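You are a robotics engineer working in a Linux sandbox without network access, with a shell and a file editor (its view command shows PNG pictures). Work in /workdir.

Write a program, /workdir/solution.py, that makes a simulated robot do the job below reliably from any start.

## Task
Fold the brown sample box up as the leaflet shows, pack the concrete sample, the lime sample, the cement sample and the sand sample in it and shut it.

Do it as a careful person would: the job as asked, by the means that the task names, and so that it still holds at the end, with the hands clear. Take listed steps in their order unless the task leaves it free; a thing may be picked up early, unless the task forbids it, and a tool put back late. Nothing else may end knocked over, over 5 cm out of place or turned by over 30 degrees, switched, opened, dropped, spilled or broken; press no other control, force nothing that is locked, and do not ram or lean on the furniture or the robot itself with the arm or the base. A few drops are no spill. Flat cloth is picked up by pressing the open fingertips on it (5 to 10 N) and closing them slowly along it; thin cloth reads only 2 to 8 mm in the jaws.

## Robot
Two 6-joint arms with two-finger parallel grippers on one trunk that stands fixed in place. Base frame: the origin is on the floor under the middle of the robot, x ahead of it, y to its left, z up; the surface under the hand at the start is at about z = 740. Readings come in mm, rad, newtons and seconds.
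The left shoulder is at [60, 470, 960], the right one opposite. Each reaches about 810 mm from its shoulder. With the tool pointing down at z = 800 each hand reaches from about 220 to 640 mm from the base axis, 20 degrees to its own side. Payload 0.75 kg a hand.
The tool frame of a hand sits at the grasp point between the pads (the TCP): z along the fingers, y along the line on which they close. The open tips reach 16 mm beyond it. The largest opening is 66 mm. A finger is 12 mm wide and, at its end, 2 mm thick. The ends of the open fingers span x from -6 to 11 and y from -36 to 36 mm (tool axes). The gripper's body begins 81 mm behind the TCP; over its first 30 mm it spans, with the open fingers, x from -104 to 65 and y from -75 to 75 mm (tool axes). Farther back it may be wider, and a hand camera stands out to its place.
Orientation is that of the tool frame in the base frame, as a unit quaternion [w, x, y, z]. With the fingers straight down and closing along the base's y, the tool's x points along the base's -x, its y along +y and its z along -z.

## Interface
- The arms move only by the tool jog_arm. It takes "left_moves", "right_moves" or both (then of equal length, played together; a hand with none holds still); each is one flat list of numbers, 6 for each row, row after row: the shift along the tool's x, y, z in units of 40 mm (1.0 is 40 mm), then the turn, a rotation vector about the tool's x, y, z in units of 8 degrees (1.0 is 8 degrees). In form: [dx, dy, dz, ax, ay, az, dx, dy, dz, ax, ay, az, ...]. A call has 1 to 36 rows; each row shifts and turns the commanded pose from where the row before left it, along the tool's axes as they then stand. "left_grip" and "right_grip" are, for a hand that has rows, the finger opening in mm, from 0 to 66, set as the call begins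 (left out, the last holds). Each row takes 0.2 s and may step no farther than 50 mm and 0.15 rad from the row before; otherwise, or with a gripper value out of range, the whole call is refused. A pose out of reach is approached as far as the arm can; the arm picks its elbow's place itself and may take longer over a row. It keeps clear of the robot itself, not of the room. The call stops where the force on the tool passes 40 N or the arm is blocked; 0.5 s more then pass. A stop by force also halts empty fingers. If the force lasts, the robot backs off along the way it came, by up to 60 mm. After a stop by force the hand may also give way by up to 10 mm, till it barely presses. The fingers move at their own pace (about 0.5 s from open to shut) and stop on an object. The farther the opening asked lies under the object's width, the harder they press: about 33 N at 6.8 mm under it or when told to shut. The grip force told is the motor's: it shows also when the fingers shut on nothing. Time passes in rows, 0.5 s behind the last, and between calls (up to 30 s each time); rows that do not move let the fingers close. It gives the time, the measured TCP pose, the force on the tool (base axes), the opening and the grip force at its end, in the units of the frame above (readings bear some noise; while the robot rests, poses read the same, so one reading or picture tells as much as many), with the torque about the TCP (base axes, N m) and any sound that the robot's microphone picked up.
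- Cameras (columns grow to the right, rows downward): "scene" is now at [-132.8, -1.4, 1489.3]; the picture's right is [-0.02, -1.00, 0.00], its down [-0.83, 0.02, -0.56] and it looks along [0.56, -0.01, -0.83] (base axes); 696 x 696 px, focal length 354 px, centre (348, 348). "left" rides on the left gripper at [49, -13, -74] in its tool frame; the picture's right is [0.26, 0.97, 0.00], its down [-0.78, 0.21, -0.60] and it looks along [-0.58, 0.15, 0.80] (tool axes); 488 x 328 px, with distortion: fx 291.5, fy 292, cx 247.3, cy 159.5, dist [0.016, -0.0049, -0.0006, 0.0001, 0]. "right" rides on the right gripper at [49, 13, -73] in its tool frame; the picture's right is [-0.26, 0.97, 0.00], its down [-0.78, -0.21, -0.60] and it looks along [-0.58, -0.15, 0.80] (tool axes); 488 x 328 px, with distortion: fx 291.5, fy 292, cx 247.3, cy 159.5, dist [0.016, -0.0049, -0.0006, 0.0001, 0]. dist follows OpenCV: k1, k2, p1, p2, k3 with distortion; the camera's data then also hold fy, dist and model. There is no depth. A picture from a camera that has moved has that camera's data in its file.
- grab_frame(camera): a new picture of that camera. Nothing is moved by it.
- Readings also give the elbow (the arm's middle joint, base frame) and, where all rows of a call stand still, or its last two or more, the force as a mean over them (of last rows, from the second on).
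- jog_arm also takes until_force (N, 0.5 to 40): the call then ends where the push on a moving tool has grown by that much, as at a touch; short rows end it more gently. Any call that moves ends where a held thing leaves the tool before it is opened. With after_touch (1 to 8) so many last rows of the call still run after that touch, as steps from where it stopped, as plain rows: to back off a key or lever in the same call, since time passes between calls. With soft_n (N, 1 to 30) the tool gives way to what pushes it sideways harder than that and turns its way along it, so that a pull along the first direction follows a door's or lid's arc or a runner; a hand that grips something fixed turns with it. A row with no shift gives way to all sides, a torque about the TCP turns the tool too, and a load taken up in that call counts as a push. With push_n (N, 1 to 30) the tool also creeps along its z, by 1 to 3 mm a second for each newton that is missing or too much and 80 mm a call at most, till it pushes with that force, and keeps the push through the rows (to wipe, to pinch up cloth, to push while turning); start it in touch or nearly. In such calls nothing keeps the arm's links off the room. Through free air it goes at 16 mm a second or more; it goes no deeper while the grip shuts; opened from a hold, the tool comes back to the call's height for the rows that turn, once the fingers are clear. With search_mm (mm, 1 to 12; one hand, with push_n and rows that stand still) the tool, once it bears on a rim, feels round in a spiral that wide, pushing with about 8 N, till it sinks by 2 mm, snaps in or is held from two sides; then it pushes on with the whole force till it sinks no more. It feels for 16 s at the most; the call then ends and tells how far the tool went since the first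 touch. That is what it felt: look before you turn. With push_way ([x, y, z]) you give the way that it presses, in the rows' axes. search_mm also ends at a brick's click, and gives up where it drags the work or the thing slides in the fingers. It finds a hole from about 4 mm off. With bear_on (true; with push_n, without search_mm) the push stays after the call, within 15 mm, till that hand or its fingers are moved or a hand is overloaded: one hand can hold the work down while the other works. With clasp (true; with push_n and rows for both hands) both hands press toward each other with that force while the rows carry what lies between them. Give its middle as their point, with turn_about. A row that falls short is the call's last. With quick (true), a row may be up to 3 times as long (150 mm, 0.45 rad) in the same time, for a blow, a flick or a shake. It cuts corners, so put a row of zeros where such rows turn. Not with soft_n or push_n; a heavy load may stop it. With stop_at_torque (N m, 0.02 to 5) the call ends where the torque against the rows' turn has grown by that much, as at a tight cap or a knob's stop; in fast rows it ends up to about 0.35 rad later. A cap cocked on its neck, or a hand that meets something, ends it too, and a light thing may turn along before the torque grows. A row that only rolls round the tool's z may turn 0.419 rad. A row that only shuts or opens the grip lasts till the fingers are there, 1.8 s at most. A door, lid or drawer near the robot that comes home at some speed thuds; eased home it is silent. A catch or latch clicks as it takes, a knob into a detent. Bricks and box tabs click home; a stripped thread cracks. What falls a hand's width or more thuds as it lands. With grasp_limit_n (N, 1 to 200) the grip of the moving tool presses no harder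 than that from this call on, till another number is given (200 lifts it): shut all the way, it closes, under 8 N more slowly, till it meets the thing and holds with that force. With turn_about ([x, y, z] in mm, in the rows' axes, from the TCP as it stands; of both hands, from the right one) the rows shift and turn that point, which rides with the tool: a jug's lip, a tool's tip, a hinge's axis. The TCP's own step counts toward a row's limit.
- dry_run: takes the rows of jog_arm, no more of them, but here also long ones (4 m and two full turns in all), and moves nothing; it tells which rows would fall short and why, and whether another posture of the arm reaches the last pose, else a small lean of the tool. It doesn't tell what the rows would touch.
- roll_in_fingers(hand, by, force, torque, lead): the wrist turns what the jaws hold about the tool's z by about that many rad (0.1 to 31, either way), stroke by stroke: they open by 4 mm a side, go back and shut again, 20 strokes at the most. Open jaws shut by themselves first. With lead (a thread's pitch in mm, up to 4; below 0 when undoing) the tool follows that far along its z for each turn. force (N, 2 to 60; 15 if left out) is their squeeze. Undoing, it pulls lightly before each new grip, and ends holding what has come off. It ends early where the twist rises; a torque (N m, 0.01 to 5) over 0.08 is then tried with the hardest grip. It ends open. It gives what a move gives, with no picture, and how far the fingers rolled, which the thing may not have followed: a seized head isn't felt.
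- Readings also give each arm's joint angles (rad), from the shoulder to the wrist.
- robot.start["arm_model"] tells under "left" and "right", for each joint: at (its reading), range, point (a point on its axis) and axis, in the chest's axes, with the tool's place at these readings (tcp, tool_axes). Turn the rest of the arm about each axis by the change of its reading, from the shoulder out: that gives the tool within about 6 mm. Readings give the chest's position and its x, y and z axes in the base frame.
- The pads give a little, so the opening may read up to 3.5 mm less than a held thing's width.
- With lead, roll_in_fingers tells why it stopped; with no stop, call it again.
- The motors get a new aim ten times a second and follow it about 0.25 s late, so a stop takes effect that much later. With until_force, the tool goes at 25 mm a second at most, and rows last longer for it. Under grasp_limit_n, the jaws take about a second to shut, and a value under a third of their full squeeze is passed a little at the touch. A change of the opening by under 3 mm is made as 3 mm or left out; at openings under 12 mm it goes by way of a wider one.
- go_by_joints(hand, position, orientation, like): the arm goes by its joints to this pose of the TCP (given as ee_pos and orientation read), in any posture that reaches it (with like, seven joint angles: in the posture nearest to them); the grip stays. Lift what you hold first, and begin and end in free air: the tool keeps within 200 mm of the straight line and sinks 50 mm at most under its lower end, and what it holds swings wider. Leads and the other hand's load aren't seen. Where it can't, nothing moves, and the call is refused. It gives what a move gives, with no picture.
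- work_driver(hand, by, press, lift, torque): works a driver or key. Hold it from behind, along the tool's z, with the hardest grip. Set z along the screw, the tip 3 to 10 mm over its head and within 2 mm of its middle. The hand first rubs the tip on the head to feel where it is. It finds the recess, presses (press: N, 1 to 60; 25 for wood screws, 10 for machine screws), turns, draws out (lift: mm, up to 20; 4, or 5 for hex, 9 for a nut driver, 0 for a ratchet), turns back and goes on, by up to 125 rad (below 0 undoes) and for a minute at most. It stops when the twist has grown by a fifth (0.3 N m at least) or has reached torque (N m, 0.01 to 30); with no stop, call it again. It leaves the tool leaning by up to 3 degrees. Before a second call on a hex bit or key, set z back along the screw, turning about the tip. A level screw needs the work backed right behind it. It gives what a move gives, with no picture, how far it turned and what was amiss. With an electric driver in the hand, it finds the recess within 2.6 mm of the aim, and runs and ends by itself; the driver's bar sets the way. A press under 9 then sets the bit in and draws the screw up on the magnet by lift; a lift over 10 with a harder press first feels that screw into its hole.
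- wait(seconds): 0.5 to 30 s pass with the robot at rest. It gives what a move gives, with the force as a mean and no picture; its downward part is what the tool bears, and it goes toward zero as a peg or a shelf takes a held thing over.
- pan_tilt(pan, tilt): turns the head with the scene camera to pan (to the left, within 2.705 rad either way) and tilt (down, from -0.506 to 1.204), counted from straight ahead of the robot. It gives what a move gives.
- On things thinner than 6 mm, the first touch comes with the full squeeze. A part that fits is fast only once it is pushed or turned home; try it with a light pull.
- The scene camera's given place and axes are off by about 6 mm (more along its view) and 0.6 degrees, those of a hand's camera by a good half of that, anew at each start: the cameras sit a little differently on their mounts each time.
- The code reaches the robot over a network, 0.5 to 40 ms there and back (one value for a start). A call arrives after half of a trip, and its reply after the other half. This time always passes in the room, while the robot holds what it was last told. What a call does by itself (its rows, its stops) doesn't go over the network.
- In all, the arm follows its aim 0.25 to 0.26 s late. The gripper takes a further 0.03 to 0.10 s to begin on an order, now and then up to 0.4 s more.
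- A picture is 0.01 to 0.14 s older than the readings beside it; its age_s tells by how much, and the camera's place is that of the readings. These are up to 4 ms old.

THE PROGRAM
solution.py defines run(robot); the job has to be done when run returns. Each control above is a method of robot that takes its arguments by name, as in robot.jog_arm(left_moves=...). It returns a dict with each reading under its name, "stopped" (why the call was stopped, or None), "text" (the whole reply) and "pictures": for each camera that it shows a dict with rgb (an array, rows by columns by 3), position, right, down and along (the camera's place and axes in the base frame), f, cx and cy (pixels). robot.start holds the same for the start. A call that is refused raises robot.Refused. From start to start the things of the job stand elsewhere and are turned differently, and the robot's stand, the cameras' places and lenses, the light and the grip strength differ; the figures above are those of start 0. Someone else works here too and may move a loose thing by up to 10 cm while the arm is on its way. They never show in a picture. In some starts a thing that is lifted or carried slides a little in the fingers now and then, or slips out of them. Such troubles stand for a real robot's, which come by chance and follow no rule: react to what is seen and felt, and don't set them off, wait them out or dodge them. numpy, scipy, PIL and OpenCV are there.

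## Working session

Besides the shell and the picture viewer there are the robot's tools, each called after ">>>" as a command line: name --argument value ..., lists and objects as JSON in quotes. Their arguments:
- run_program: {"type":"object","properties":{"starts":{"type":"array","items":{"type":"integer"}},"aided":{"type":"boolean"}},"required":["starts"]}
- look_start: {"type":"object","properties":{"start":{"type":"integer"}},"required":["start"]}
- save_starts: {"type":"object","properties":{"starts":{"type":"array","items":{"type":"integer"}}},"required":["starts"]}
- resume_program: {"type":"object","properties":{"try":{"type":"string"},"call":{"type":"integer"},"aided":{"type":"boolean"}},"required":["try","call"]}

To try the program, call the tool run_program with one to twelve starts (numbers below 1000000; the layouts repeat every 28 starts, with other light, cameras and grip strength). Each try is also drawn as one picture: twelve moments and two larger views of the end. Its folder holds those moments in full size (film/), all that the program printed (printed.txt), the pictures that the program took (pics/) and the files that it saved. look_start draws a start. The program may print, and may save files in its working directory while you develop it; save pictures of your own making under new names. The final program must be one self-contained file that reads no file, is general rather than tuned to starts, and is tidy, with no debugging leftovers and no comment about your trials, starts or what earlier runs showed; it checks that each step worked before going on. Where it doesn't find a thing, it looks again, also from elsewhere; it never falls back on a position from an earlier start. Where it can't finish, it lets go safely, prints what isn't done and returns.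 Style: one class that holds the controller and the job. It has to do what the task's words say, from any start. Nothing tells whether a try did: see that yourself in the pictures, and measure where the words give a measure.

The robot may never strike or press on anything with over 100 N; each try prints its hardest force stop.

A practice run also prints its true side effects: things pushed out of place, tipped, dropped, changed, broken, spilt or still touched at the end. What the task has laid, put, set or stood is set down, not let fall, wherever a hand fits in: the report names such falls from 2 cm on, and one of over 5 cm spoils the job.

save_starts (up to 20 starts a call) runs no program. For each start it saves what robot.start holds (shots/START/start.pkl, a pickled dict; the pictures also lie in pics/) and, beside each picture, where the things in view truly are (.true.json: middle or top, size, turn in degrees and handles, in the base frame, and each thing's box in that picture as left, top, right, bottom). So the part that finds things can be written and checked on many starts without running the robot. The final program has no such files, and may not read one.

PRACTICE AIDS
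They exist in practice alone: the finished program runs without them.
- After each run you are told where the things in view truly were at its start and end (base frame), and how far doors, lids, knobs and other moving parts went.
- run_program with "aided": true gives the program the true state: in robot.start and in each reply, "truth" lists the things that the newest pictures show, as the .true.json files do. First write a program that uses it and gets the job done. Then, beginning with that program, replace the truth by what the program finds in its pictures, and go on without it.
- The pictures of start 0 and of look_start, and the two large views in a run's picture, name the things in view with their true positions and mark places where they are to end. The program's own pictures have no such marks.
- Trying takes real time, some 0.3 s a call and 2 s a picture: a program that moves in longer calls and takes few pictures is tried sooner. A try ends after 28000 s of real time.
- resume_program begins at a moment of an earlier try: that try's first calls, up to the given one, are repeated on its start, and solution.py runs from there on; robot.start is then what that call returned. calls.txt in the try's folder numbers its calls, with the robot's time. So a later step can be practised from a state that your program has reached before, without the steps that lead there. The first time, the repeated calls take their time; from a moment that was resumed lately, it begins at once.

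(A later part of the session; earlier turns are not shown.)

```bash
cd /workdir && cat src/a_head.py src/b_ctrl.py
```

```text
"""Fold the brown sample box as its leaflet shows, pack the four samples in it and shut it.

Lengths are in mm and forces in N; angles of the job are in degrees, those of the joints in rad.
The box frame has its origin on the table under the middle of the box's floor: v points to the
lid, u along the front wall and z up.
"""
import re
from contextlib import suppress
from functools import partial

import cv2
import numpy as np
from scipy import ndimage
from scipy.optimize import least_squares
from scipy.spatial.transform import Rotation

U, V, UP = np.eye(3)
ZERO = np.zeros(3)
TABLE = 740.0

# The arms: geometry, and how the soft joints answer to a load.
HANDS = ('left', 'right')
SIDE = {'left': 1, 'right': -1}
SHOULDER = {'left': np.array([60., 470., 960.]), 'right': np.array([60., -470., 960.])}
UPPER_ARM, FOREARM, WRIST_TO_TCP = np.array([59.55, 0., 300.]), 300.0, 199.8
JOINT_LOW = np.array([-3.054, -1.815, 0.035, -3.054, -1.833, -3.054])
JOINT_HIGH = np.array([3.054, 1.222, 3.107, 3.054, 2.199, 3.054])
JOINT_STIFFNESS = np.array([43, 265, 227, 10.4, 37, 10.4])
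JOINT_LAG = np.array([1.5, 11.5, 8, 4, 5, 4]) * 1e-3
JOINT_SAG = np.array([0, -2, 0, 0, -1.5, 0]) * 1e-3
REACH = 585.0
PLATFORM_EDGE, PLATFORM_TOP = 175.0, 833.0
TIP = np.array([2.5, 0., 16.])
OPEN = 66.0

# How far the readings may be off: six joint zeros, the arm's foot, a camera's place and turn.
ARM_SPREAD = np.array([.015, .008, .008, .045, .025, .045, 4, 4, 2])
CAMERA_SPREAD = {'left': np.array([2.5, 2.5, 3, .007, .007, .007]),
                 'right': np.array([2.5, 2.5, 3, .007, .007, .007]),
                 'scene': np.array([6, 6, 10, .011, .011, .011])}

CARD = 2.9


def blank_panels():
    """The blank's panels: name -> (parent, point on the hinge, way out from it, convex outlines)."""
    def band(near, far, half_near, half_far):
        return [(-half_near, near), (half_near, near), (half_far, far), (-half_far, far)]

    tabs = [[(s * 35, -162.7), (s * 70, -162.7), (s * 69, -165), (s * 36, -165)] for s in (1, -1)]
    panels = {
        'floor': (None, (0, 0), (0, 1), [band(-71.6, 71.7, 92, 92)]),
        'front wall': ('floor', (0, -71.6), (0, -1), [band(-71.6, -114.5, 92.5, 92.5)]),
        'wall top': ('front wall', (0, -114.5), (0, -1), [band(-114.5, -121.2, 89.5, 89.5)]),
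        'inner wall': ('wall top', (0, -121.2), (0, -1), [band(-121.2, -162.7, 89.5, 87), *tabs]),
        'back wall': ('floor', (0, 71.7), (0, 1), [band(71.7, 114.8, 92.3, 92.3)]),
        'lid': ('back wall', (0, 114.8), (0, 1), [band(114.8, 247.8, 87.5, 87.5)]),
        'flap': ('lid', (0, 247.8), (0, 1), [band(247.8, 282, 82.5, 71.7)])}
    for s in (1, -1):
        for name, parent, hinge, way, outline in (
                ('side', 'floor', (91.5, 0), (1, 0),
                 [(91.5, -68.2), (135.5, -68.2), (135.5, 68.2), (91.5, 68.2)]),
                ('back ear', ('side', s), (0, 68.2), (0, 1),
                 [(95.3, 68.2), (134, 68.2), (134, 100), (124, 117.3), (95.3, 117.3)]),
                ('front ear', ('side', s), (0, -68.2), (0, -1),
                 [(95.3, -68.2), (134.5, -68.2), (134.5, -104), (123, -124), (95.3, -124)]),
                ('wing', 'lid', (87, 0), (1, 0),
                 [(87, 239), (123.5, 227.3), (123.5, 157.7), (113, 139), (98, 124), (87, 120.7)])):
            mirror = np.array([s, 1])
            panels[name, s] = (parent, hinge * mirror, way * mirror, [outline * mirror])
    return panels


def slab_faces(outline):
    """Outward normals and offsets of the faces of a piece of card with this convex outline."""
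    corners = np.array(outline, float)
    edges = np.roll(corners, -1, 0) - corners
    normals = np.c_[edges[:, 1], -edges[:, 0]] / np.hypot(*edges.T)[:, None]
    normals *= np.sign(((corners - corners.mean(0)) * normals).sum(1))[:, None]
    return (np.vstack([np.c_[normals, np.zeros(len(corners))], UP, -UP]),
            np.r_[(corners * normals).sum(1), CARD, 0])


def rim_points(outlines):
    """Points along the upper and lower edges of a panel, and the way of the edge at each."""
    rows = []
    for outline in outlines:
        corners = np.array(outline, float)
        for a, b in zip(corners, np.roll(corners, -1, 0)):
            length = np.linalg.norm(b - a)
            for t in np.linspace(3, length - 3, int(length // 5)) if length > 9 else []:
                rows += [[*(a + (b - a) * t / length), z, *(b - a) / length, 0] for z in (0, CARD)]
    return np.array(rows)


PANELS = blank_panels()
FRONT = ['front wall', 'wall top', 'inner wall']
SLABS = [(i, *slab_faces(o)) for i, panel in enumerate(PANELS.values()) for o in panel[3]]
RIM = np.vstack([rim_points(panel[3]) for panel in PANELS.values()])
RIM_PANEL = np.concatenate([[i] * len(rim_points(p[3])) for i, p in enumerate(PANELS.values())])


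def unit(vector):
    return np.asarray(vector, float) / np.linalg.norm(vector)


def spin(vector):
    """The rotation matrix of a rotation vector."""
    return cv2.Rodrigues(np.array(vector, float))[0]


def turn(axis, degrees):
    return spin(unit(axis) * np.radians(degrees))


def turn_between(start, end):
    """The rotation vector, in the start's axes, that leads from one orientation to another."""
    return Rotation.from_matrix(start.T @ end).as_rotvec()


def cos_sin(degrees):
    return np.array([np.cos(np.radians(degrees)), np.sin(np.radians(degrees))])


def wrap(degrees):
    return (degrees + 180) % 360 - 180


def leaning(towards, lean, outwards=None, tilt=0):
    """Tool axes that point down with the camera on the side of `towards`; the hand's top leans
    that way by `lean` and then towards `outwards`, along which the fingers close, by `tilt`."""
    axes = turn(np.cross(UP, towards), lean) @ np.column_stack([towards, np.cross(towards, UP), -UP])
    return turn(np.cross(UP, outwards), tilt) @ axes if tilt else axes


def arm_links(hand, q):
    """The TCP's place and axes at these joint angles, and each joint's point and axis."""
    shoulder = SHOULDER[hand]
    waist = spin(UP * q[0])
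    elbow = shoulder + waist @ spin(V * q[1]) @ UPPER_ARM
    forearm = waist @ spin(V * (q[1] + q[2]))
    wrist = elbow + forearm[:, 2] * FOREARM
    rolled = forearm @ spin(UP * q[3])
    axes = rolled @ spin(V * q[4]) @ spin(UP * q[5])
    points = np.array([shoulder, shoulder, elbow, wrist, wrist, wrist])
    joint_axes = np.array([UP, waist[:, 1], waist[:, 1], forearm[:, 2], rolled[:, 1], axes[:, 2]])
    return wrist + axes[:, 2] * WRIST_TO_TCP, axes, points, joint_axes


def arm_joints(hand, tcp, axes):
    """The joint angles for a pose of the TCP, or None if it is out of reach."""
    wrist = tcp - WRIST_TO_TCP * axes[:, 2] - SHOULDER[hand]
    upper, crank = np.linalg.norm(UPPER_ARM), np.arctan2(UPPER_ARM[0], UPPER_ARM[2])
    cosine = (wrist @ wrist - upper ** 2 - FOREARM ** 2) / (2 * upper * FOREARM)
    if abs(cosine) > 1:
        return None
    bend = np.arccos(cosine)
    waist = np.arctan2(wrist[1], wrist[0])
    pitch = (np.arctan2(np.hypot(*wrist[:2]), wrist[2]) - crank
             - np.arctan2(FOREARM * np.sin(bend), upper + FOREARM * cosine))
    m = (spin(UP * waist) @ spin(V * (pitch + bend + crank))).T @ axes
    return np.array([waist, pitch, bend + crank, np.arctan2(m[1, 2], m[0, 2]),
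                     np.arccos(np.clip(m[2, 2], -1, 1)), np.arctan2(m[2, 1], -m[2, 0])])


def panel_frames(pose, folds):
    """For a box at pose (x, y, yaw) with these fold angles: each panel's turn and shift, which
    lead from the flat blank's coordinates to the base frame."""
    frames = {None: (turn(UP, pose[2]), np.array([pose[0], pose[1], TABLE]))}
    for name, (parent, hinge, way, _) in PANELS.items():
        axes, origin = frames[parent]
        if folds.get(name):
            fold, point = turn([way[1], -way[0], 0], folds[name]), np.array([*hinge, CARD / 2])
            axes, origin = axes @ fold, origin + axes @ (point - fold @ point)
        frames[name] = axes, origin
    return tuple(np.array([frames[name][k] for name in PANELS]) for k in (0, 1))


def on_panels(frames, panels, points):
    """Where points of the flat blank, each on its panel, lie in the base frame."""
    return np.einsum('nij,nj->ni', frames[0][panels], points) + frames[1][panels]


def project(view, points):
    """The pixels at which a view shows these points; far outside for those behind it."""
    seen = (points - view['eye']) @ view['axes']
    return seen[..., :2] / np.maximum(seen[..., 2:], 1) * view['focal'] + view['centre']


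def rays(view, pixels):
    flat = (pixels - view['centre']) / view['focal']
    return np.concatenate([flat, np.ones_like(flat[..., :1])], -1) @ view['axes'].T


def on_level(view, pixels, height):
    """The points at this height over the table that a view shows at these pixels."""
    ways = rays(view, np.asarray(pixels, float))
    return view['eye'] + ways * (TABLE + height - view['eye'][2]) / np.minimum(ways[..., 2:], -1e-6)


def shows_card(view, frames, pixels):
    """Whether the box, folded as the frames say, covers each of these pixels."""
    ways, covered = rays(view, pixels), np.zeros(len(pixels), bool)
    for panel, normals, offsets in SLABS:
        normals = normals @ frames[0][panel].T
        room = offsets - normals @ (view['eye'] - frames[1][panel])
        rate = normals @ ways.T + 1e-12
        depth = room[:, None] / rate
        covered |= np.where(rate < 0, depth, 0).max(0) < np.where(rate > 0, depth, np.inf).min(0)
    return covered


def sample(image, pixels):
    """An image's values at these pixels; NaN outside of it."""
    grid = np.clip(pixels, -9, 9999).astype(np.float32).reshape(-1, pixels.shape[-2], 2)
    values = cv2.remap(image, grid, None, cv2.INTER_LINEAR, borderMode=cv2.BORDER_CONSTANT,
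                       borderValue=(np.nan,) * 3)
    return values.reshape(pixels.shape[:-1] + image.shape[2:])


def table_grid(xs, ys, height=0):
    x, y = np.meshgrid(xs, ys, indexing='ij')
    return np.stack([x, y, np.full(x.shape, TABLE + height)], -1)


LEAFLET_SLOPE = 0.5

JAR_RADIUS, JAR_HEIGHT, JAR_LID = 23.5, 32.0, 13.0
BLOCK = np.array([70., 40., 28.])
CARRY_HEIGHT = 62
CONCRETE = 'concrete sample'
# The jars are told apart by their lids: how much of each lid's colour a pixel has.
LID_COLOURS = {
    'lime sample': lambda red, green, blue: np.log(red / green) / .65 - .25,
    'cement sample': lambda red, green, blue: np.log(green / np.maximum(red, blue)) / .35,
    'sand sample': lambda red, green, blue: np.log(np.minimum(green, red) / blue) / .5 - .45}
SAMPLES = (CONCRETE, *LID_COLOURS)


def corner_cloud(low, high):
    """Points over the surface of a block."""
    ticks = [np.linspace(a, b, int(np.ceil((b - a) / 12)) + 1) for a, b in zip(low, high)]
    grid = np.stack(np.meshgrid(*ticks, indexing='ij'), -1).reshape(-1, 3)
    return grid[((grid == low) | (grid == high)).any(1)]


# The gripper's rail, wrist, camera and spare mount, in tool axes.
HAND_BODY = {hand: np.vstack([corner_cloud(*block) for block in (
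    ((-22, -75, -111), (28, 75, -81)), ((-25, -32, -200), (25, 32, -111)),
    ((28, -13 * s - 18, -111), (66, -13 * s + 18, -68)), ((-108, -23, -140), (-25, 23, -92)))])
    for hand, s in SIDE.items()}
# The room that a carried sample takes up around the aimed point.
LOAD = corner_cloud((-36, -36, -19), (36, 36, 13))


def finger_cloud(width):
    """Points on the tapering fingers at this opening, in tool axes."""
    back = np.arange(0, 98, 8.)
    swell = np.minimum(back, 73) * .34
    return np.vstack([np.c_[2.5 + x * (5.5 + swell), y * (width / 2 + (2 + swell) * outer), 16 - back]
                      for x in (-1, 0, 1) for y in (-1, 1) for outer in (0, 1)])


class BoxPacker:
    """The controller of the two arms, the sight, and the job."""

    def __init__(self, robot):
        self.robot = robot
        self.reading = robot.start
        self.clicks = 0
        self.in_step = True
        self.arm_error = {hand: np.zeros(9) for hand in HANDS}
        self.camera_error = {camera: np.zeros(6) for camera in CAMERA_SPREAD}
        self.table_colour = {}
        self.mount = {}
        self.commanded, self.aimed, self.joints, self.lag, self.trim = {}, {}, {}, {}, {}
        for hand in HANDS:
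            tcp, axes = self.read_pose(hand)
            picture = robot.start['pictures'][hand]
            self.mount[hand] = (axes.T @ (picture['position'] - tcp), axes.T @ self.axes_of(picture))
            self.take_command(hand, tcp, axes)
        self.box = np.zeros(3)
        self.folds = {}
        self.folding = []
        self.front_hand, self.lid_hand = HANDS
        self.holding_down = self.in_hand = None
        self.samples = {}
        self.leaflet = None
        self.table_edge = 0.0

    # ---------------------------------------------------------------- the arms

    def read_pose(self, hand):
        w, x, y, z = self.reading[hand + '_orientation']
        return np.array(self.reading[hand + '_ee_pos'], float), Rotation.from_quat([x, y, z, w]).as_matrix()

    def read_joints(self, hand):
        angles, s = self.reading[hand + '_joint angles'], -SIDE[hand]
        return np.array([s * angles[0], angles[1], angles[3], s * angles[4], angles[5], s * angles[6]])

    def true_pose(self, hand, q=None, error=None):
        """Where the TCP truly is at these readings of the joints."""
        error = self.arm_error[hand] if error is None else error
        tcp, axes = arm_links(hand, (self.read_joints(hand) if q is None else q) + error[:6])[:2]
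        return tcp + error[6:], axes

    def take_command(self, hand, tcp, axes):
        """Note the pose that the robot now holds as its command for this hand."""
        self.commanded[hand] = tcp, axes
        self.joints[hand] = self.read_joints(hand)
        self.aimed[hand] = (*self.true_pose(hand), ZERO, ZERO)
        self.lag[hand], self.trim[hand] = np.zeros(6), np.zeros(6)

    def joints_for(self, hand, aim):
        """The readings at which the hand meets an aim: (point, tool axes, that point in the tool
        frame, force to exert there). None if the arm cannot get there."""
        point, axes, offset, _ = aim
        q = arm_joints(hand, point - axes @ offset - self.arm_error[hand][6:], axes)
        if q is None:
            return None
        q = q - self.arm_error[hand][:6]
        return q if (q > JOINT_LOW).all() and (q < JOINT_HIGH).all() else None

    def stretch(self, hand, aim):
        """How far the wrist is from the shoulder at an aim."""
        point, axes, offset, _ = aim
        wrist = point - axes @ (offset + UP * WRIST_TO_TCP)
        return np.linalg.norm(wrist - self.arm_error[hand][6:] - SHOULDER[hand])

    def command_for(self, hand, aim):
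        """The pose to command so that the soft joints come to rest at the aim, with its force."""
        q = self.joints_for(hand, aim)
        if q is None:
            raise RuntimeError(f'the {hand} hand cannot reach {aim[0].round()}')
        q = q + self.trim[hand]
        self.lag[hand] = np.clip(self.lag[hand] + 4 * (q - self.joints[hand]), -JOINT_LAG, JOINT_LAG)
        self.joints[hand] = q
        tcp, axes, points, joint_axes = arm_links(hand, q)
        torque = np.cross(joint_axes, tcp + axes @ aim[2] - points) @ aim[3] / 1000
        q = q + torque / JOINT_STIFFNESS + self.lag[hand] + JOINT_SAG
        return arm_links(hand, np.clip(q, JOINT_LOW + .005, JOINT_HIGH - .005))[:2]

    def note(self, reply):
        self.reading = {**self.reading, **reply}
        self.clicks += sum(line.count('click') for line in reply['text'].split('\n') if 'heard' in line)

    def move(self, paths, grip=None, step=30, rows=1, force_step=3, **options):
        """Lead each hand through its aims, all in step, by at most `step` mm a row."""
        paths = {hand: path if isinstance(path, list) else [path] for hand, path in paths.items()}
        goals = []
        for leg in range(max(map(len, paths.values()))):
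            count, legs = rows, {}
            for hand, path in paths.items():
                point, axes, offset, force = aim = path[min(leg, len(path) - 1)]
                point0, axes0, offset0, force0 = self.aimed[hand]
                point0, twist = point0 + axes0 @ (offset - offset0), turn_between(axes0, axes)
                legs[hand] = point0, point - point0, axes0, twist, offset, force0, force - force0
                self.aimed[hand] = aim
                count = max(count, np.linalg.norm(point - point0) / step, np.linalg.norm(twist) / .14,
                            np.linalg.norm(force - force0) / force_step)
            for t in np.linspace(0, 1, int(np.ceil(count - 1e-6)) + 1)[1:]:
                goals.append({
                    hand: self.command_for(hand, (point + shift * t, axes @ spin(twist * t), offset, force + rise * t))
                    for hand, (point, shift, axes, twist, offset, force, rise) in legs.items()})
        options.update({hand + '_grip': float(width) for hand, width in (grip or {}).items()})
        self.jog(goals, options)

    def rows_to(self, goals):
        """The rows of one call that lead through the first of these goals (a pose for each hand),
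        and the number of the row at which each is reached."""
        rows, ends = {hand: [] for hand in goals[0]}, [0]
        for goal in goals:
            legs = {hand: (tcp - self.commanded[hand][0], turn_between(self.commanded[hand][1], axes))
                    for hand, (tcp, axes) in goal.items()}
            count = 1 + int(max(max(np.linalg.norm(shift) / 49, np.linalg.norm(twist) / .148)
                                for shift, twist in legs.values()))
            if ends[-1] + count > 36:
                break
            for hand, (shift, twist) in legs.items():
                for i in range(count):
                    axes = self.commanded[hand][1] @ spin(twist * i / count)
                    rows[hand] += (np.r_[axes.T @ shift / 40, np.degrees(twist) / 8] / count).tolist()
            ends.append(ends[-1] + count)
            self.commanded.update(goal)
        return {hand + '_moves': moves for hand, moves in rows.items()}, ends[1:]

    def jog(self, goals, options):
        """Command these goals, one a row. Card that springs from the fingers is no reason to give up."""
        repeats = 3
        while goals:
            moves, ends = self.rows_to(goals)
            self.note(self.robot.jog_arm(**moves, **options))
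            if stop := self.reading['stopped']:
                self.in_step, repeats = False, repeats - 1
                if self.in_hand or 'left the tool' not in stop or not repeats:
                    for hand in HANDS:
                        self.take_command(hand, *self.read_pose(hand))
                    raise RuntimeError(stop)
                goals = [{**self.commanded, **goal} for goal in goals]
                self.commanded = {hand: self.read_pose(hand) for hand in HANDS}
                ends = [end for end in ends if end < int(re.search(r'\d+', stop).group())]
            goals = goals[len(ends):]

    def make_up(self, hand):
        """From now on, add to the hand's commands most of what its readings differ from the aim."""
        miss = self.joints_for(hand, self.aimed[hand]) - self.read_joints(hand)
        self.trim[hand] = self.trim[hand] + .8 * miss * (abs(miss) > .0012)

    def settle(self, *hands):
        """In free air: bring the hands exactly to their aims."""
        for _ in range(2):
            for hand in hands:
                self.make_up(hand)
            self.move({hand: self.aimed[hand] for hand in hands})

    def lead(self, hand, aims, step=6):
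        """Lead a hand through aims against a springy load, making up for its miss at each."""
        for aim in aims:
            self.make_up(hand)
            self.move({hand: aim}, step=step)

    def wait(self, seconds):
        self.note(self.robot.wait(seconds=seconds))

    @staticmethod
    def above(aim, height=110):
        """An aim lifted to this height if it is lower, and without its force."""
        point, axes, offset, _ = aim
        return np.array([*point[:2], max(point[2], TABLE + height)]), axes, offset, ZERO

    @staticmethod
    def backed(aim, distance, aside=0):
        """An aim drawn back along the fingers, and shifted towards the camera's side."""
        return aim[0] + aim[1] @ [aside, 0, -distance], *aim[1:]

    def way_between(self, hand, start, end):
        """Aims along which the joints turn evenly from one aim to another, with no dip between."""
        ends = [self.joints_for(hand, aim) for aim in (start, end)]
        if ends[0] is None or ends[1] is None:
            raise RuntimeError(f'the {hand} hand cannot reach {end[0].round()}')
        way, low, change = [], (start[0] + start[1] @ (end[2] - start[2]))[2], abs(ends[1] - ends[0])
        count = max(change.max() / .12, np.linalg.norm(turn_between(start[1], end[1])) / .11, change[:3].max() / .07)
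        for t in np.linspace(0, 1, int(count) + 2)[1:]:
            tcp, axes = self.true_pose(hand, ends[0] + (ends[1] - ends[0]) * t)
            way.append(self.above((tcp + axes @ end[2], axes, end[2], ZERO), low + (end[0][2] - low) * t - TABLE))
        return way

    def route(self, hand, aims, height):
        """The way from where the hand is to over these aims, at this height or as the box demands."""
        way = [self.above(self.aimed[hand], height)]
        for aim in aims:
            way += self.way_between(hand, way[-1], self.above(aim, height))
        return list(map(self.above, way, ndimage.maximum_filter1d([self.clear_height(hand, aim) for aim in way], 3)))

    def travel(self, aims, grip=None, height=110):
        """Lift the hands and take them over their aims."""
        self.trim.update({hand: np.zeros(6) for hand in aims})
        self.move({hand: self.route(hand, [aim], height) for hand, aim in aims.items()}, grip, step=45)

    def clear_height(self, hand, aim):
        """The height to which an aim has to be lifted for the hand and its load to be over the box."""
        cloud = np.vstack([self.hand_cloud(hand, aim), aim[0] + LOAD * (self.in_hand == hand)])
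        top = on_panels(panel_frames(self.box, self.folds), RIM_PANEL, RIM[:, :3])[:, 2].max()
        rises = np.arange(0, top + 12 - cloud[:, 2].min(), 6)[::-1]
        return aim[0][2] - TABLE + next((rise + 6 for rise in rises if self.card_gap(cloud + rise * UP) < 10), 0)

    def park(self, *hands):
        """Take the hands to their own sides, out of the scene camera's way."""
        rests = {hand: (np.array([310., SIDE[hand] * 500, 975.]), leaning(-U, 0), TIP, ZERO) for hand in hands}
        rests = {hand: aim for hand, aim in rests.items() if np.linalg.norm(aim[0] - self.aimed[hand][0]) > 40}
        if rests:
            self.travel(rests)
        if len(hands) == 2 and not self.in_step:
            self.get_in_step()

    def get_in_step(self):
        """A stop leaves the robot's command unknown by some millimetres: set it outright."""
        for hand in HANDS:
            tcp, axes = self.read_pose(hand)
            self.note(self.robot.go_by_joints(
                hand=hand, position=tcp.tolist(), like=self.reading[hand + '_joint angles'],
                orientation=np.roll(Rotation.from_matrix(axes).as_quat(), 1).tolist()))
            self.commanded[hand] = tcp, axes
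        self.in_step = True

    @staticmethod
    def hand_cloud(hand, aim, width=OPEN):
        """Points over the hand's body and its fingers at an aim."""
        point, axes, offset, _ = aim
        return point + (np.vstack([HAND_BODY[hand], finger_cloud(width)]) - offset) @ axes.T

    def clearance(self, hand, aim, width=OPEN):
        """The room that the hand has at an aim from the table, the platform and the leaflet."""
        cloud = self.hand_cloud(hand, aim, width)
        platform = np.hypot(np.maximum(cloud[:, 0] - PLATFORM_EDGE, 0),
                            np.maximum(cloud[:, 2] - PLATFORM_TOP, 0))
        table = cloud[:len(HAND_BODY[hand]), 2].min() - TABLE + 15
        return min(table, platform.min(), self.leaflet_gap(cloud).min())

    def card_gap(self, points):
        """How far these points keep from the box's card."""
        turns, shifts = panel_frames(self.box, self.folds)
        return min(((points - shifts[i]) @ (turns[i] @ normals.T) - offsets).max(1).min() for i, normals, offsets in SLABS)

    def leaflet_gap(self, points):
        """How far points are in front of the leaflet or beside it."""
        middle, along, half = self.leaflet
        away = points - middle
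        ahead = away @ np.cross(UP, along) + LEAFLET_SLOPE * away[:, 2]
        beside = np.maximum(abs(away @ along) - half, 0)
        return np.hypot(np.maximum(ahead, 0), beside)
```

```bash
cd /workdir && cat src/c_sight.py src/d_find.py
```

```text
    # ---------------------------------------------------------------- sight

    @staticmethod
    def axes_of(picture):
        axes = np.column_stack([picture['right'], picture['down'], picture['along']])
        return Rotation.from_matrix(axes).as_matrix()

    def look(self, camera):
        reply = self.robot.grab_frame(camera=camera)
        self.note(reply)
        return self.view_of(camera, reply['pictures'][camera])

    def view_of(self, camera, picture):
        """A picture made ready for measuring: undistorted, its colours set against the table's."""
        focal = np.array([picture['f'], picture.get('fy', picture['f'])])
        centre = np.array([picture['cx'], picture['cy']])
        rgb = np.asarray(picture['rgb'], np.float32)
        if 'dist' in picture:
            matrix = np.array([[focal[0], 0, centre[0]], [0, focal[1], centre[1]], [0, 0, 1]])
            rgb = cv2.undistort(rgb, matrix, np.array(picture['dist'], float))
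        view = {'camera': camera, 'focal': focal, 'centre': centre,
                'q': self.read_joints(camera) if camera in HANDS else None,
                'told': (np.array(picture['position'], float), self.axes_of(picture))}
        view = self.placed(view)
        if camera not in self.table_colour:
            grid = table_grid(np.arange(330, 530, 6), np.arange(-480, 480, 6))
            colours = sample(cv2.blur(rgb, (3, 3)), project(view, grid)).reshape(-1, 3)
            colours = colours[colours[:, 1] > .72 * np.nanpercentile(colours[:, 1], 80)]
            hue = colours[:, 0] / colours[:, 2]
            self.table_colour[camera] = np.median(colours[hue < np.percentile(hue, 5) * 1.15], 0)
        view['rgb'] = rgb = cv2.GaussianBlur(rgb, (0, 0), .7) / self.table_colour[camera]
        red, green, blue = cv2.split(cv2.blur(rgb, (3, 3)) + .01)
        other = ((green < .66) & (red < 1.2 * blue)) | (red > 1.45 * green) | (green > 1.6 * blue)
        other = cv2.dilate(other.astype(np.uint8), np.ones((3, 3) if camera == 'scene' else (7, 7)))
        view['card'] = np.where(other, np.nan, (rgb[..., 0] - rgb[..., 2]) / .35).astype(np.float32)
        return view

    def placed(self, view, arm_error=None, camera_error=None):
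        """The view with its camera where it truly is."""
        camera = view['camera']
        error = self.camera_error[camera] if camera_error is None else camera_error
        eye, axes = view['told']
        if camera in HANDS:
            read_tcp, read_axes = arm_links(camera, view['q'])[:2]
            tcp, true_axes = self.true_pose(camera, view['q'], arm_error)
            change = true_axes @ read_axes.T
            eye, axes = tcp + change @ (eye - read_tcp), change @ axes
        return {**view, 'eye': eye + axes @ error[:3], 'axes': axes @ spin(error[3:])}

    @staticmethod
    def match_outline(view, frames, radius):
        """Pair points of the box's silhouette with the card's edge, sought `radius` pixels to either
        side. Gives the points' places in RIM, the edge's pixels, its normals, and how many were sought."""
        points = on_panels(frames, RIM_PANEL, RIM[:, :3])
        pixels = project(view, points)
        index = np.flatnonzero(np.isfinite(sample(view['card'], pixels)))
        if len(index) == 0:
            return index, np.zeros((0, 2)), np.zeros((0, 2)), 0
        ahead = on_panels(frames, RIM_PANEL[index], RIM[index, :3] + RIM[index, 3:])
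        pixels = pixels[index]
        normals = (project(view, ahead) - pixels) @ np.array([[0, 1], [-1, 0]])
        normals /= np.linalg.norm(normals, axis=1)[:, None] + 1e-9
        broad = np.maximum(2.5, 4 * view['focal'][0] / np.linalg.norm(points[index] - view['eye'], axis=1))
        sides = [shows_card(view, frames, pixels + normals * np.reshape(reach, (-1, 1)))
                 for reach in (-broad, -.05, .05, broad)]
        edge = (sides[0] == sides[1]) & (sides[1] != sides[2]) & (sides[2] == sides[3])
        if not edge.any():
            return index[:0], np.zeros((0, 2)), np.zeros((0, 2)), 0
        index, pixels = index[edge], pixels[edge]
        normals = normals[edge] * np.where(sides[1][edge], 1, -1)[:, None]
        steps = np.arange(-radius - 2.5, radius + 2.6, .5)
        profile = sample(view['card'], pixels[:, None] + normals[:, None] * steps[:, None])
        drop = profile[:, :-10] + profile[:, 2:-8] - profile[:, 8:-2] - profile[:, 10:]
        steps, sought = steps[5:-5], np.isfinite(drop[:, drop.shape[1] // 2]).sum()
        best = np.nan_to_num(drop * (1 - .3 * abs(steps) / radius)).argmax(1)
        window = np.clip(best[:, None] + np.arange(11), 0, profile.shape[1] - 1)
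        cut = np.take_along_axis(profile, window, 1)
        inside, outside = cut[:, :2].mean(1), cut[:, -2:].mean(1)
        found = (inside - outside > .35) & (outside < .5) & np.isfinite(cut).all(1)
        share = (cut[found] - outside[found, None]) / (inside - outside)[found, None]
        shift = steps[best[found]] + .5 * (np.clip(share, 0, 1)[:, 1:-1].sum(1) - 4.5)
        return index[found], pixels[found] + normals[found] * shift[:, None], normals[found], sought

    def fit(self, model, start, mean, spread, radii):
        """Fit the numbers x so that the box's silhouette lies on the card's edges. model(x) gives
        pairs of a view and panel frames. Returns x, its spread, and each view's share of edges met."""
        def misses(x):
            return [((project(view, on_panels(frames, RIM_PANEL[index], RIM[index, :3])) - pixels)
                     * normals).sum(1) for (view, frames), (index, pixels, normals, _) in zip(model(x), matches)]

        def residuals(scaled):
            miss = np.concatenate(misses(mean + scaled * spread))
            soft = max(.7, radius / 6)
            return np.r_[np.sign(miss) * np.sqrt(np.log1p((miss / soft) ** 2)) * .5, scaled]

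        x = np.array(start, float)
        for radius in radii:
            matches = [self.match_outline(view, frames, radius * (.4 if view['camera'] == 'scene' else 1) + 1)
                       for view, frames in model(x)]
            result = least_squares(residuals, (x - mean) / spread, max_nfev=6, ftol=1e-3)
            x = mean + result.x * spread
        doubt = spread * np.sqrt(np.diag(np.linalg.inv(result.jac.T @ result.jac)))
        return x, doubt, [(abs(miss) < 1.5).sum() / max(match[3], 30) for miss, match in zip(misses(x), matches)]

    def track(self, views, free=(), shift=4., radii=(12, 6, 3)):
        """Update the box's pose, and the angles of the folds named in `free`, from these views.
        Returns the share of the silhouette that the best of the views confirms."""
        def model(x):
            frames = panel_frames(x[:3], {**self.folds, **dict(zip(free, x[3:]))})
            return [(view, frames) for view in views]

        start = np.r_[self.box, [self.folds.get(name, 0) for name in free]]
        x, _, shares = self.fit(model, start, start, np.r_[shift, shift, shift / 2, [10] * len(free)], radii)
        self.box = x[:3]
        self.folds.update(zip(free, x[3:]))
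        return max(shares)

    def find_blank(self, view):
        """Seek the flat blank all over the table. Returns how well it was found."""
        cell = 4.
        xs, ys = np.arange(40, 880, cell), np.arange(-660, 660, cell)
        card = np.nan_to_num(np.clip(sample(view['card'], project(view, table_grid(xs, ys))), 0, 1) - .5)
        ticks = np.arange(-64, 65) * cell
        flat = np.zeros((len(ticks),) * 2, np.float32)
        for panel in PANELS.values():
            for outline in panel[3]:
                corners = (np.array(outline) - [0, 60])[:, ::-1] / cell + 64
                cv2.fillConvexPoly(flat, np.round(corners * 16).astype(np.int32), 1, shift=4)
        pattern = 2 * flat - cv2.dilate(flat, np.ones((15, 15)))
        found = []
        for yaw in range(0, 360, 4):
            turned = cv2.warpAffine(pattern, cv2.getRotationMatrix2D((64, 64), yaw, 1), flat.shape)
            _, score, _, (j, i) = cv2.minMaxLoc(cv2.matchTemplate(card, turned, cv2.TM_CCORR))
            found.append((score, *(np.array([xs[i + 64], ys[j + 64]]) - 60 * cos_sin(yaw + 90)), yaw))
        first = max(found)
        second = max(f for f in found if abs(wrap(f[3] - first[3])) > 90)
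        self.folds, tried = {}, []
        for _, x, y, yaw in (first, second):
            self.box = np.array([x, y, wrap(yaw)], float)
            tried.append((self.track([view], shift=15, radii=(15, 8, 4, 3)), tuple(self.box)))
        share, box = max(tried)
        self.box = np.array(box)
        return share

    def find_surroundings(self, view):
        """The table's near edge, and the line on which the leaflet stands."""
        xs, ys = np.arange(170, 950, 3.), np.arange(-560, 560, 4.)
        colours = np.nan_to_num(sample(view['rgb'], project(view, table_grid(xs, ys))))
        light = colours.min(2)
        rise = np.median(light[3:] - light[:-3], 1)
        self.table_edge = xs[np.flatnonzero((abs(rise) > .05) & (xs[3:] < 380)).max(initial=0)]
        white = (light > 1.15) & (xs > 450)[:, None]
        labels, count = ndimage.label(white)
        sheet = labels == 1 + np.argmax(np.bincount(labels.ravel(), minlength=2)[1:])
        columns = np.flatnonzero(sheet.any(0))
        if len(columns) < 50:
            raise RuntimeError('the leaflet is not in view')
        foot = np.c_[xs[sheet.argmax(0)[columns]], ys[columns]]
        lines = [(a, unit(b - a)) for a in foot[::4] for b in foot[::4] if b[1] > a[1] + 120]
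        foot = max((foot[abs((foot - a) @ [way[1], -way[0]]) < 7] for a, way in lines), key=len)
        slope, offset = np.polyfit(foot[:, 1], foot[:, 0], 1)
        ends = np.array([[slope * y + offset, y, TABLE] for y in foot[[0, -1], 1]])
        self.leaflet = ends.mean(0), unit(ends[1] - ends[0]), np.linalg.norm(ends[1] - ends[0]) / 2 + 10

    def find_sample(self, view, name, near=None, span=130):
        """Seek a sample all over the table, or near a place. Gives (x, y, yaw), or None."""
        cell, margin = 3. if near is None else 1.5, 66
        xs, ys = ((np.arange(150, 820, cell), np.arange(-680, 680, cell)) if near is None else
                  [c + np.arange(-span - margin, span + margin, cell) for c in near[:2]])
        grid = table_grid(xs, ys, BLOCK[2] if name == CONCRETE else JAR_HEIGHT - JAR_LID / 2)
        red, green, blue = cv2.split(sample(view['rgb'], project(view, grid)) + .01)
        half = int(margin / cell)
        x, y = np.mgrid[-half:half + 1, -half:half + 1] * cell
        sight = grid[len(xs) // 2, len(ys) // 2] - view['eye']
        if name == CONCRETE:
            plain = (green > .55) & (red < 1.3 * blue) & (red > .85 * blue) & (green < 1.25 * blue)
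            light = np.uint8(np.clip(np.where(plain, green, np.median(np.r_[green[plain], 1])) * 128, 0, 255))
            light = cv2.morphologyEx(np.where(plain, light / cv2.medianBlur(light, int(130 / cell) | 1), .9),
                                     cv2.MORPH_CLOSE, np.ones((int(9 / cell) | 1,) * 2))
            feature = 5 * (np.clip(light, 1, 1.2) if view['camera'] == 'scene' else np.clip(light, .8, 1.3))
            foot = sight[:2] * BLOCK[2] / (sight[2] - BLOCK[2])
            patterns = {yaw: self.block_patterns(x, y, yaw, foot) for yaw in range(0, 180, 12 if near is None else 4)}
        else:
            feature = np.nan_to_num(np.clip(LID_COLOURS[name](red, green, blue), 0, 1))
            skirt = sight[:2] / sight[2] * JAR_LID
            rim = np.min([np.hypot(x - skirt[0] * t, y - skirt[1] * t) for t in np.linspace(-.5, .5, 5)], 0) - JAR_RADIUS
            inside, outside = (rim < 0) & (rim > -14), (rim >= 0) & (rim < 9)
            patterns = {0: [inside / inside.sum() - outside / outside.sum()]}
        free = self.leaflet_gap(table_grid(xs, ys).reshape(-1, 3)).reshape(feature.shape) > 25
        free &= (xs > self.table_edge)[:, None]
        found = []
        for yaw, parts in patterns.items():
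            scores = np.array([cv2.matchTemplate(np.float32(feature), np.float32(part), cv2.TM_CCORR) for part in parts])
            _, score, _, (j, i) = cv2.minMaxLoc((scores.min(0) + scores.mean(0)) / 2 * free[half:-half, half:-half])
            found.append((score, xs[i + half], ys[j + half], yaw))
        self.score = max(found)[0]
        return np.array(max(found)[1:]) if max(found)[0] > (.5 if name == CONCRETE and view['camera'] == 'scene' else .33) else None

    @staticmethod
    def block_patterns(x, y, yaw, foot):
        """For each edge of the block's light top, weights that set it against the table beyond
        the side faces, which reach as far as `foot` in the picture."""
        ways = np.array([cos_sin(yaw + 90 * k) for k in range(4)])
        beyond = np.array([(np.stack([x, y], -1) - foot * t) @ ways.T - BLOCK[[0, 1, 0, 1]] / 2
                           for t in np.linspace(0, 1, 5)])
        top, outline, edge = beyond[0].max(2), beyond.max(3).min(0), beyond[0].argmax(2)
        bands = [((top < 0) & (top > -9) & (edge == k), (outline >= 0) & (outline < 7) & (edge == k)) for k in range(4)]
        return [inside / inside.sum() - outside / max(outside.sum(), 1) for inside, outside in bands]

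    def viewing_aim(self, hand, target, bearing, elevation, distance, roll=0):
        """The aim at which the hand's camera looks at a target from this bearing and elevation."""
        back = np.r_[cos_sin(bearing) * cos_sin(elevation)[0], cos_sin(elevation)[1]]
        right = unit(np.cross(UP, back))
        camera = turn(back, roll) @ np.column_stack([right, np.cross(-back, right), -back]) @ turn(U, -9)
        axes = camera @ self.mount[hand][1].T
        return target + back * distance + axes @ (TIP - self.mount[hand][0]), axes, TIP, ZERO

    def bearing(self, hand, point):
        """The direction, in degrees, from a point to the hand's shoulder."""
        return np.degrees(np.arctan2(*(SHOULDER[hand] - point)[1::-1]))

    def survey_aims(self, hand, count=8):
        """Aims from which the hand sees the blank, as unlike each other as can be."""
        aims = []
        for v, bearing, elevation, distance, roll in np.ndindex(2, 5, 4, 3, 3):
            target = self.at(0, 150 * v - 20, 0)
            aim = self.viewing_aim(hand, target, self.bearing(hand, target) + 25 * (bearing - 2),
                                   28 + 14 * elevation, 230 + 55 * distance, 35 * (roll - 1))
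            q = self.joints_for(hand, aim)
            if (q is not None and q[4] > .4 and abs(q[3]) < 1.2 and abs(q[5]) < 2.4
                    and 85 < aim[0][2] - TABLE < 200 and self.stretch(hand, aim) < REACH
                    and self.clearance(hand, aim) > 60):
                aims.append((q, aim))
        if len(aims) < count:
            raise RuntimeError(f'the {hand} hand has no view of the blank')
        joints, chosen = np.array([q for q, _ in aims]), [0]
        while len(chosen) < count:
            chosen.append(np.linalg.norm(joints[:, None] - joints[chosen], axis=2).min(1).argmax())
        route, q = [], self.joints[hand]
        while chosen:
            nearest = min(chosen, key=lambda i: abs(joints[i] - q).max())
            chosen.remove(nearest)
            route.append(aims[nearest][1])
            q = joints[nearest]
        return route

    def calibrate(self):
        """Find how far the readings of the arms and cameras are off, from views of the flat blank."""
        self.park(*HANDS)
        self.note(self.robot.pan_tilt(pan=0., tilt=.95))
        scenes, views = [], []
        for hand in HANDS:
            for _ in range(3):
                scene = self.see_blank()
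                before, seen = self.box.copy(), []
                self.find_surroundings(scene)
                for aim in self.survey_aims(hand):
                    self.travel({hand: aim}, {hand: OPEN}, height=80)
                    self.wait(.5)
                    seen.append(self.look(hand))
                self.park(hand)
                self.see_blank()
                if np.linalg.norm(self.box - before) < 2:
                    break
            scenes.append(before)
            views.append([scene] + seen)
        self.adjust(scenes, views)
        self.find_surroundings(self.look('scene'))
        self.front_hand, self.lid_hand = HANDS[::self.near_side()]

    def adjust(self, boxes, views):
        """Fit the errors of both arms and all cameras, and the blank's pose, to both hands' views."""
        def model(x):
            arms, cameras = dict(zip(HANDS, x[6:24].reshape(2, 9))), dict(zip(CAMERA_SPREAD, x[24:].reshape(3, 6)))
            frames = [panel_frames(pose, {}) for pose in x[:6].reshape(2, 3)]
            return [(self.placed(view, arms.get(view['camera']), cameras[view['camera']]), frame)
                    for frame, series in zip(frames, views) for view in series]

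        spread = np.r_[[30, 30, 5] * 2, ARM_SPREAD, ARM_SPREAD, np.ravel(list(CAMERA_SPREAD.values()))]
        mean = np.r_[np.ravel(boxes), np.zeros(36)]
        x, self.doubt, shares = self.fit(model, mean, mean, spread, (60, 45, 30, 20, 12, 6, 3, 3))
        self.shares = shares
        if min(np.median(part) for part in np.array_split(shares, 2)) < .6:
            raise RuntimeError('the views of the blank do not agree')
        self.box = x[3:6]
        self.arm_error = dict(zip(HANDS, x[6:24].reshape(2, 9)))
        self.camera_error = dict(zip(CAMERA_SPREAD, x[24:].reshape(3, 6)))
        for hand in HANDS:
            self.aimed[hand] = (*self.true_pose(hand), ZERO, ZERO)

    def see_blank(self):
        for _ in range(3):
            view = self.look('scene')
            if self.find_blank(view) > .45:
                return view
        raise RuntimeError('the flat box is not in view')

    def box_axes(self):
        return turn(UP, self.box[2])

    def at(self, u, v, z):
        """A point of the box frame in the base frame."""
        return np.array([self.box[0], self.box[1], TABLE]) + self.box_axes() @ [u, v, z]
```

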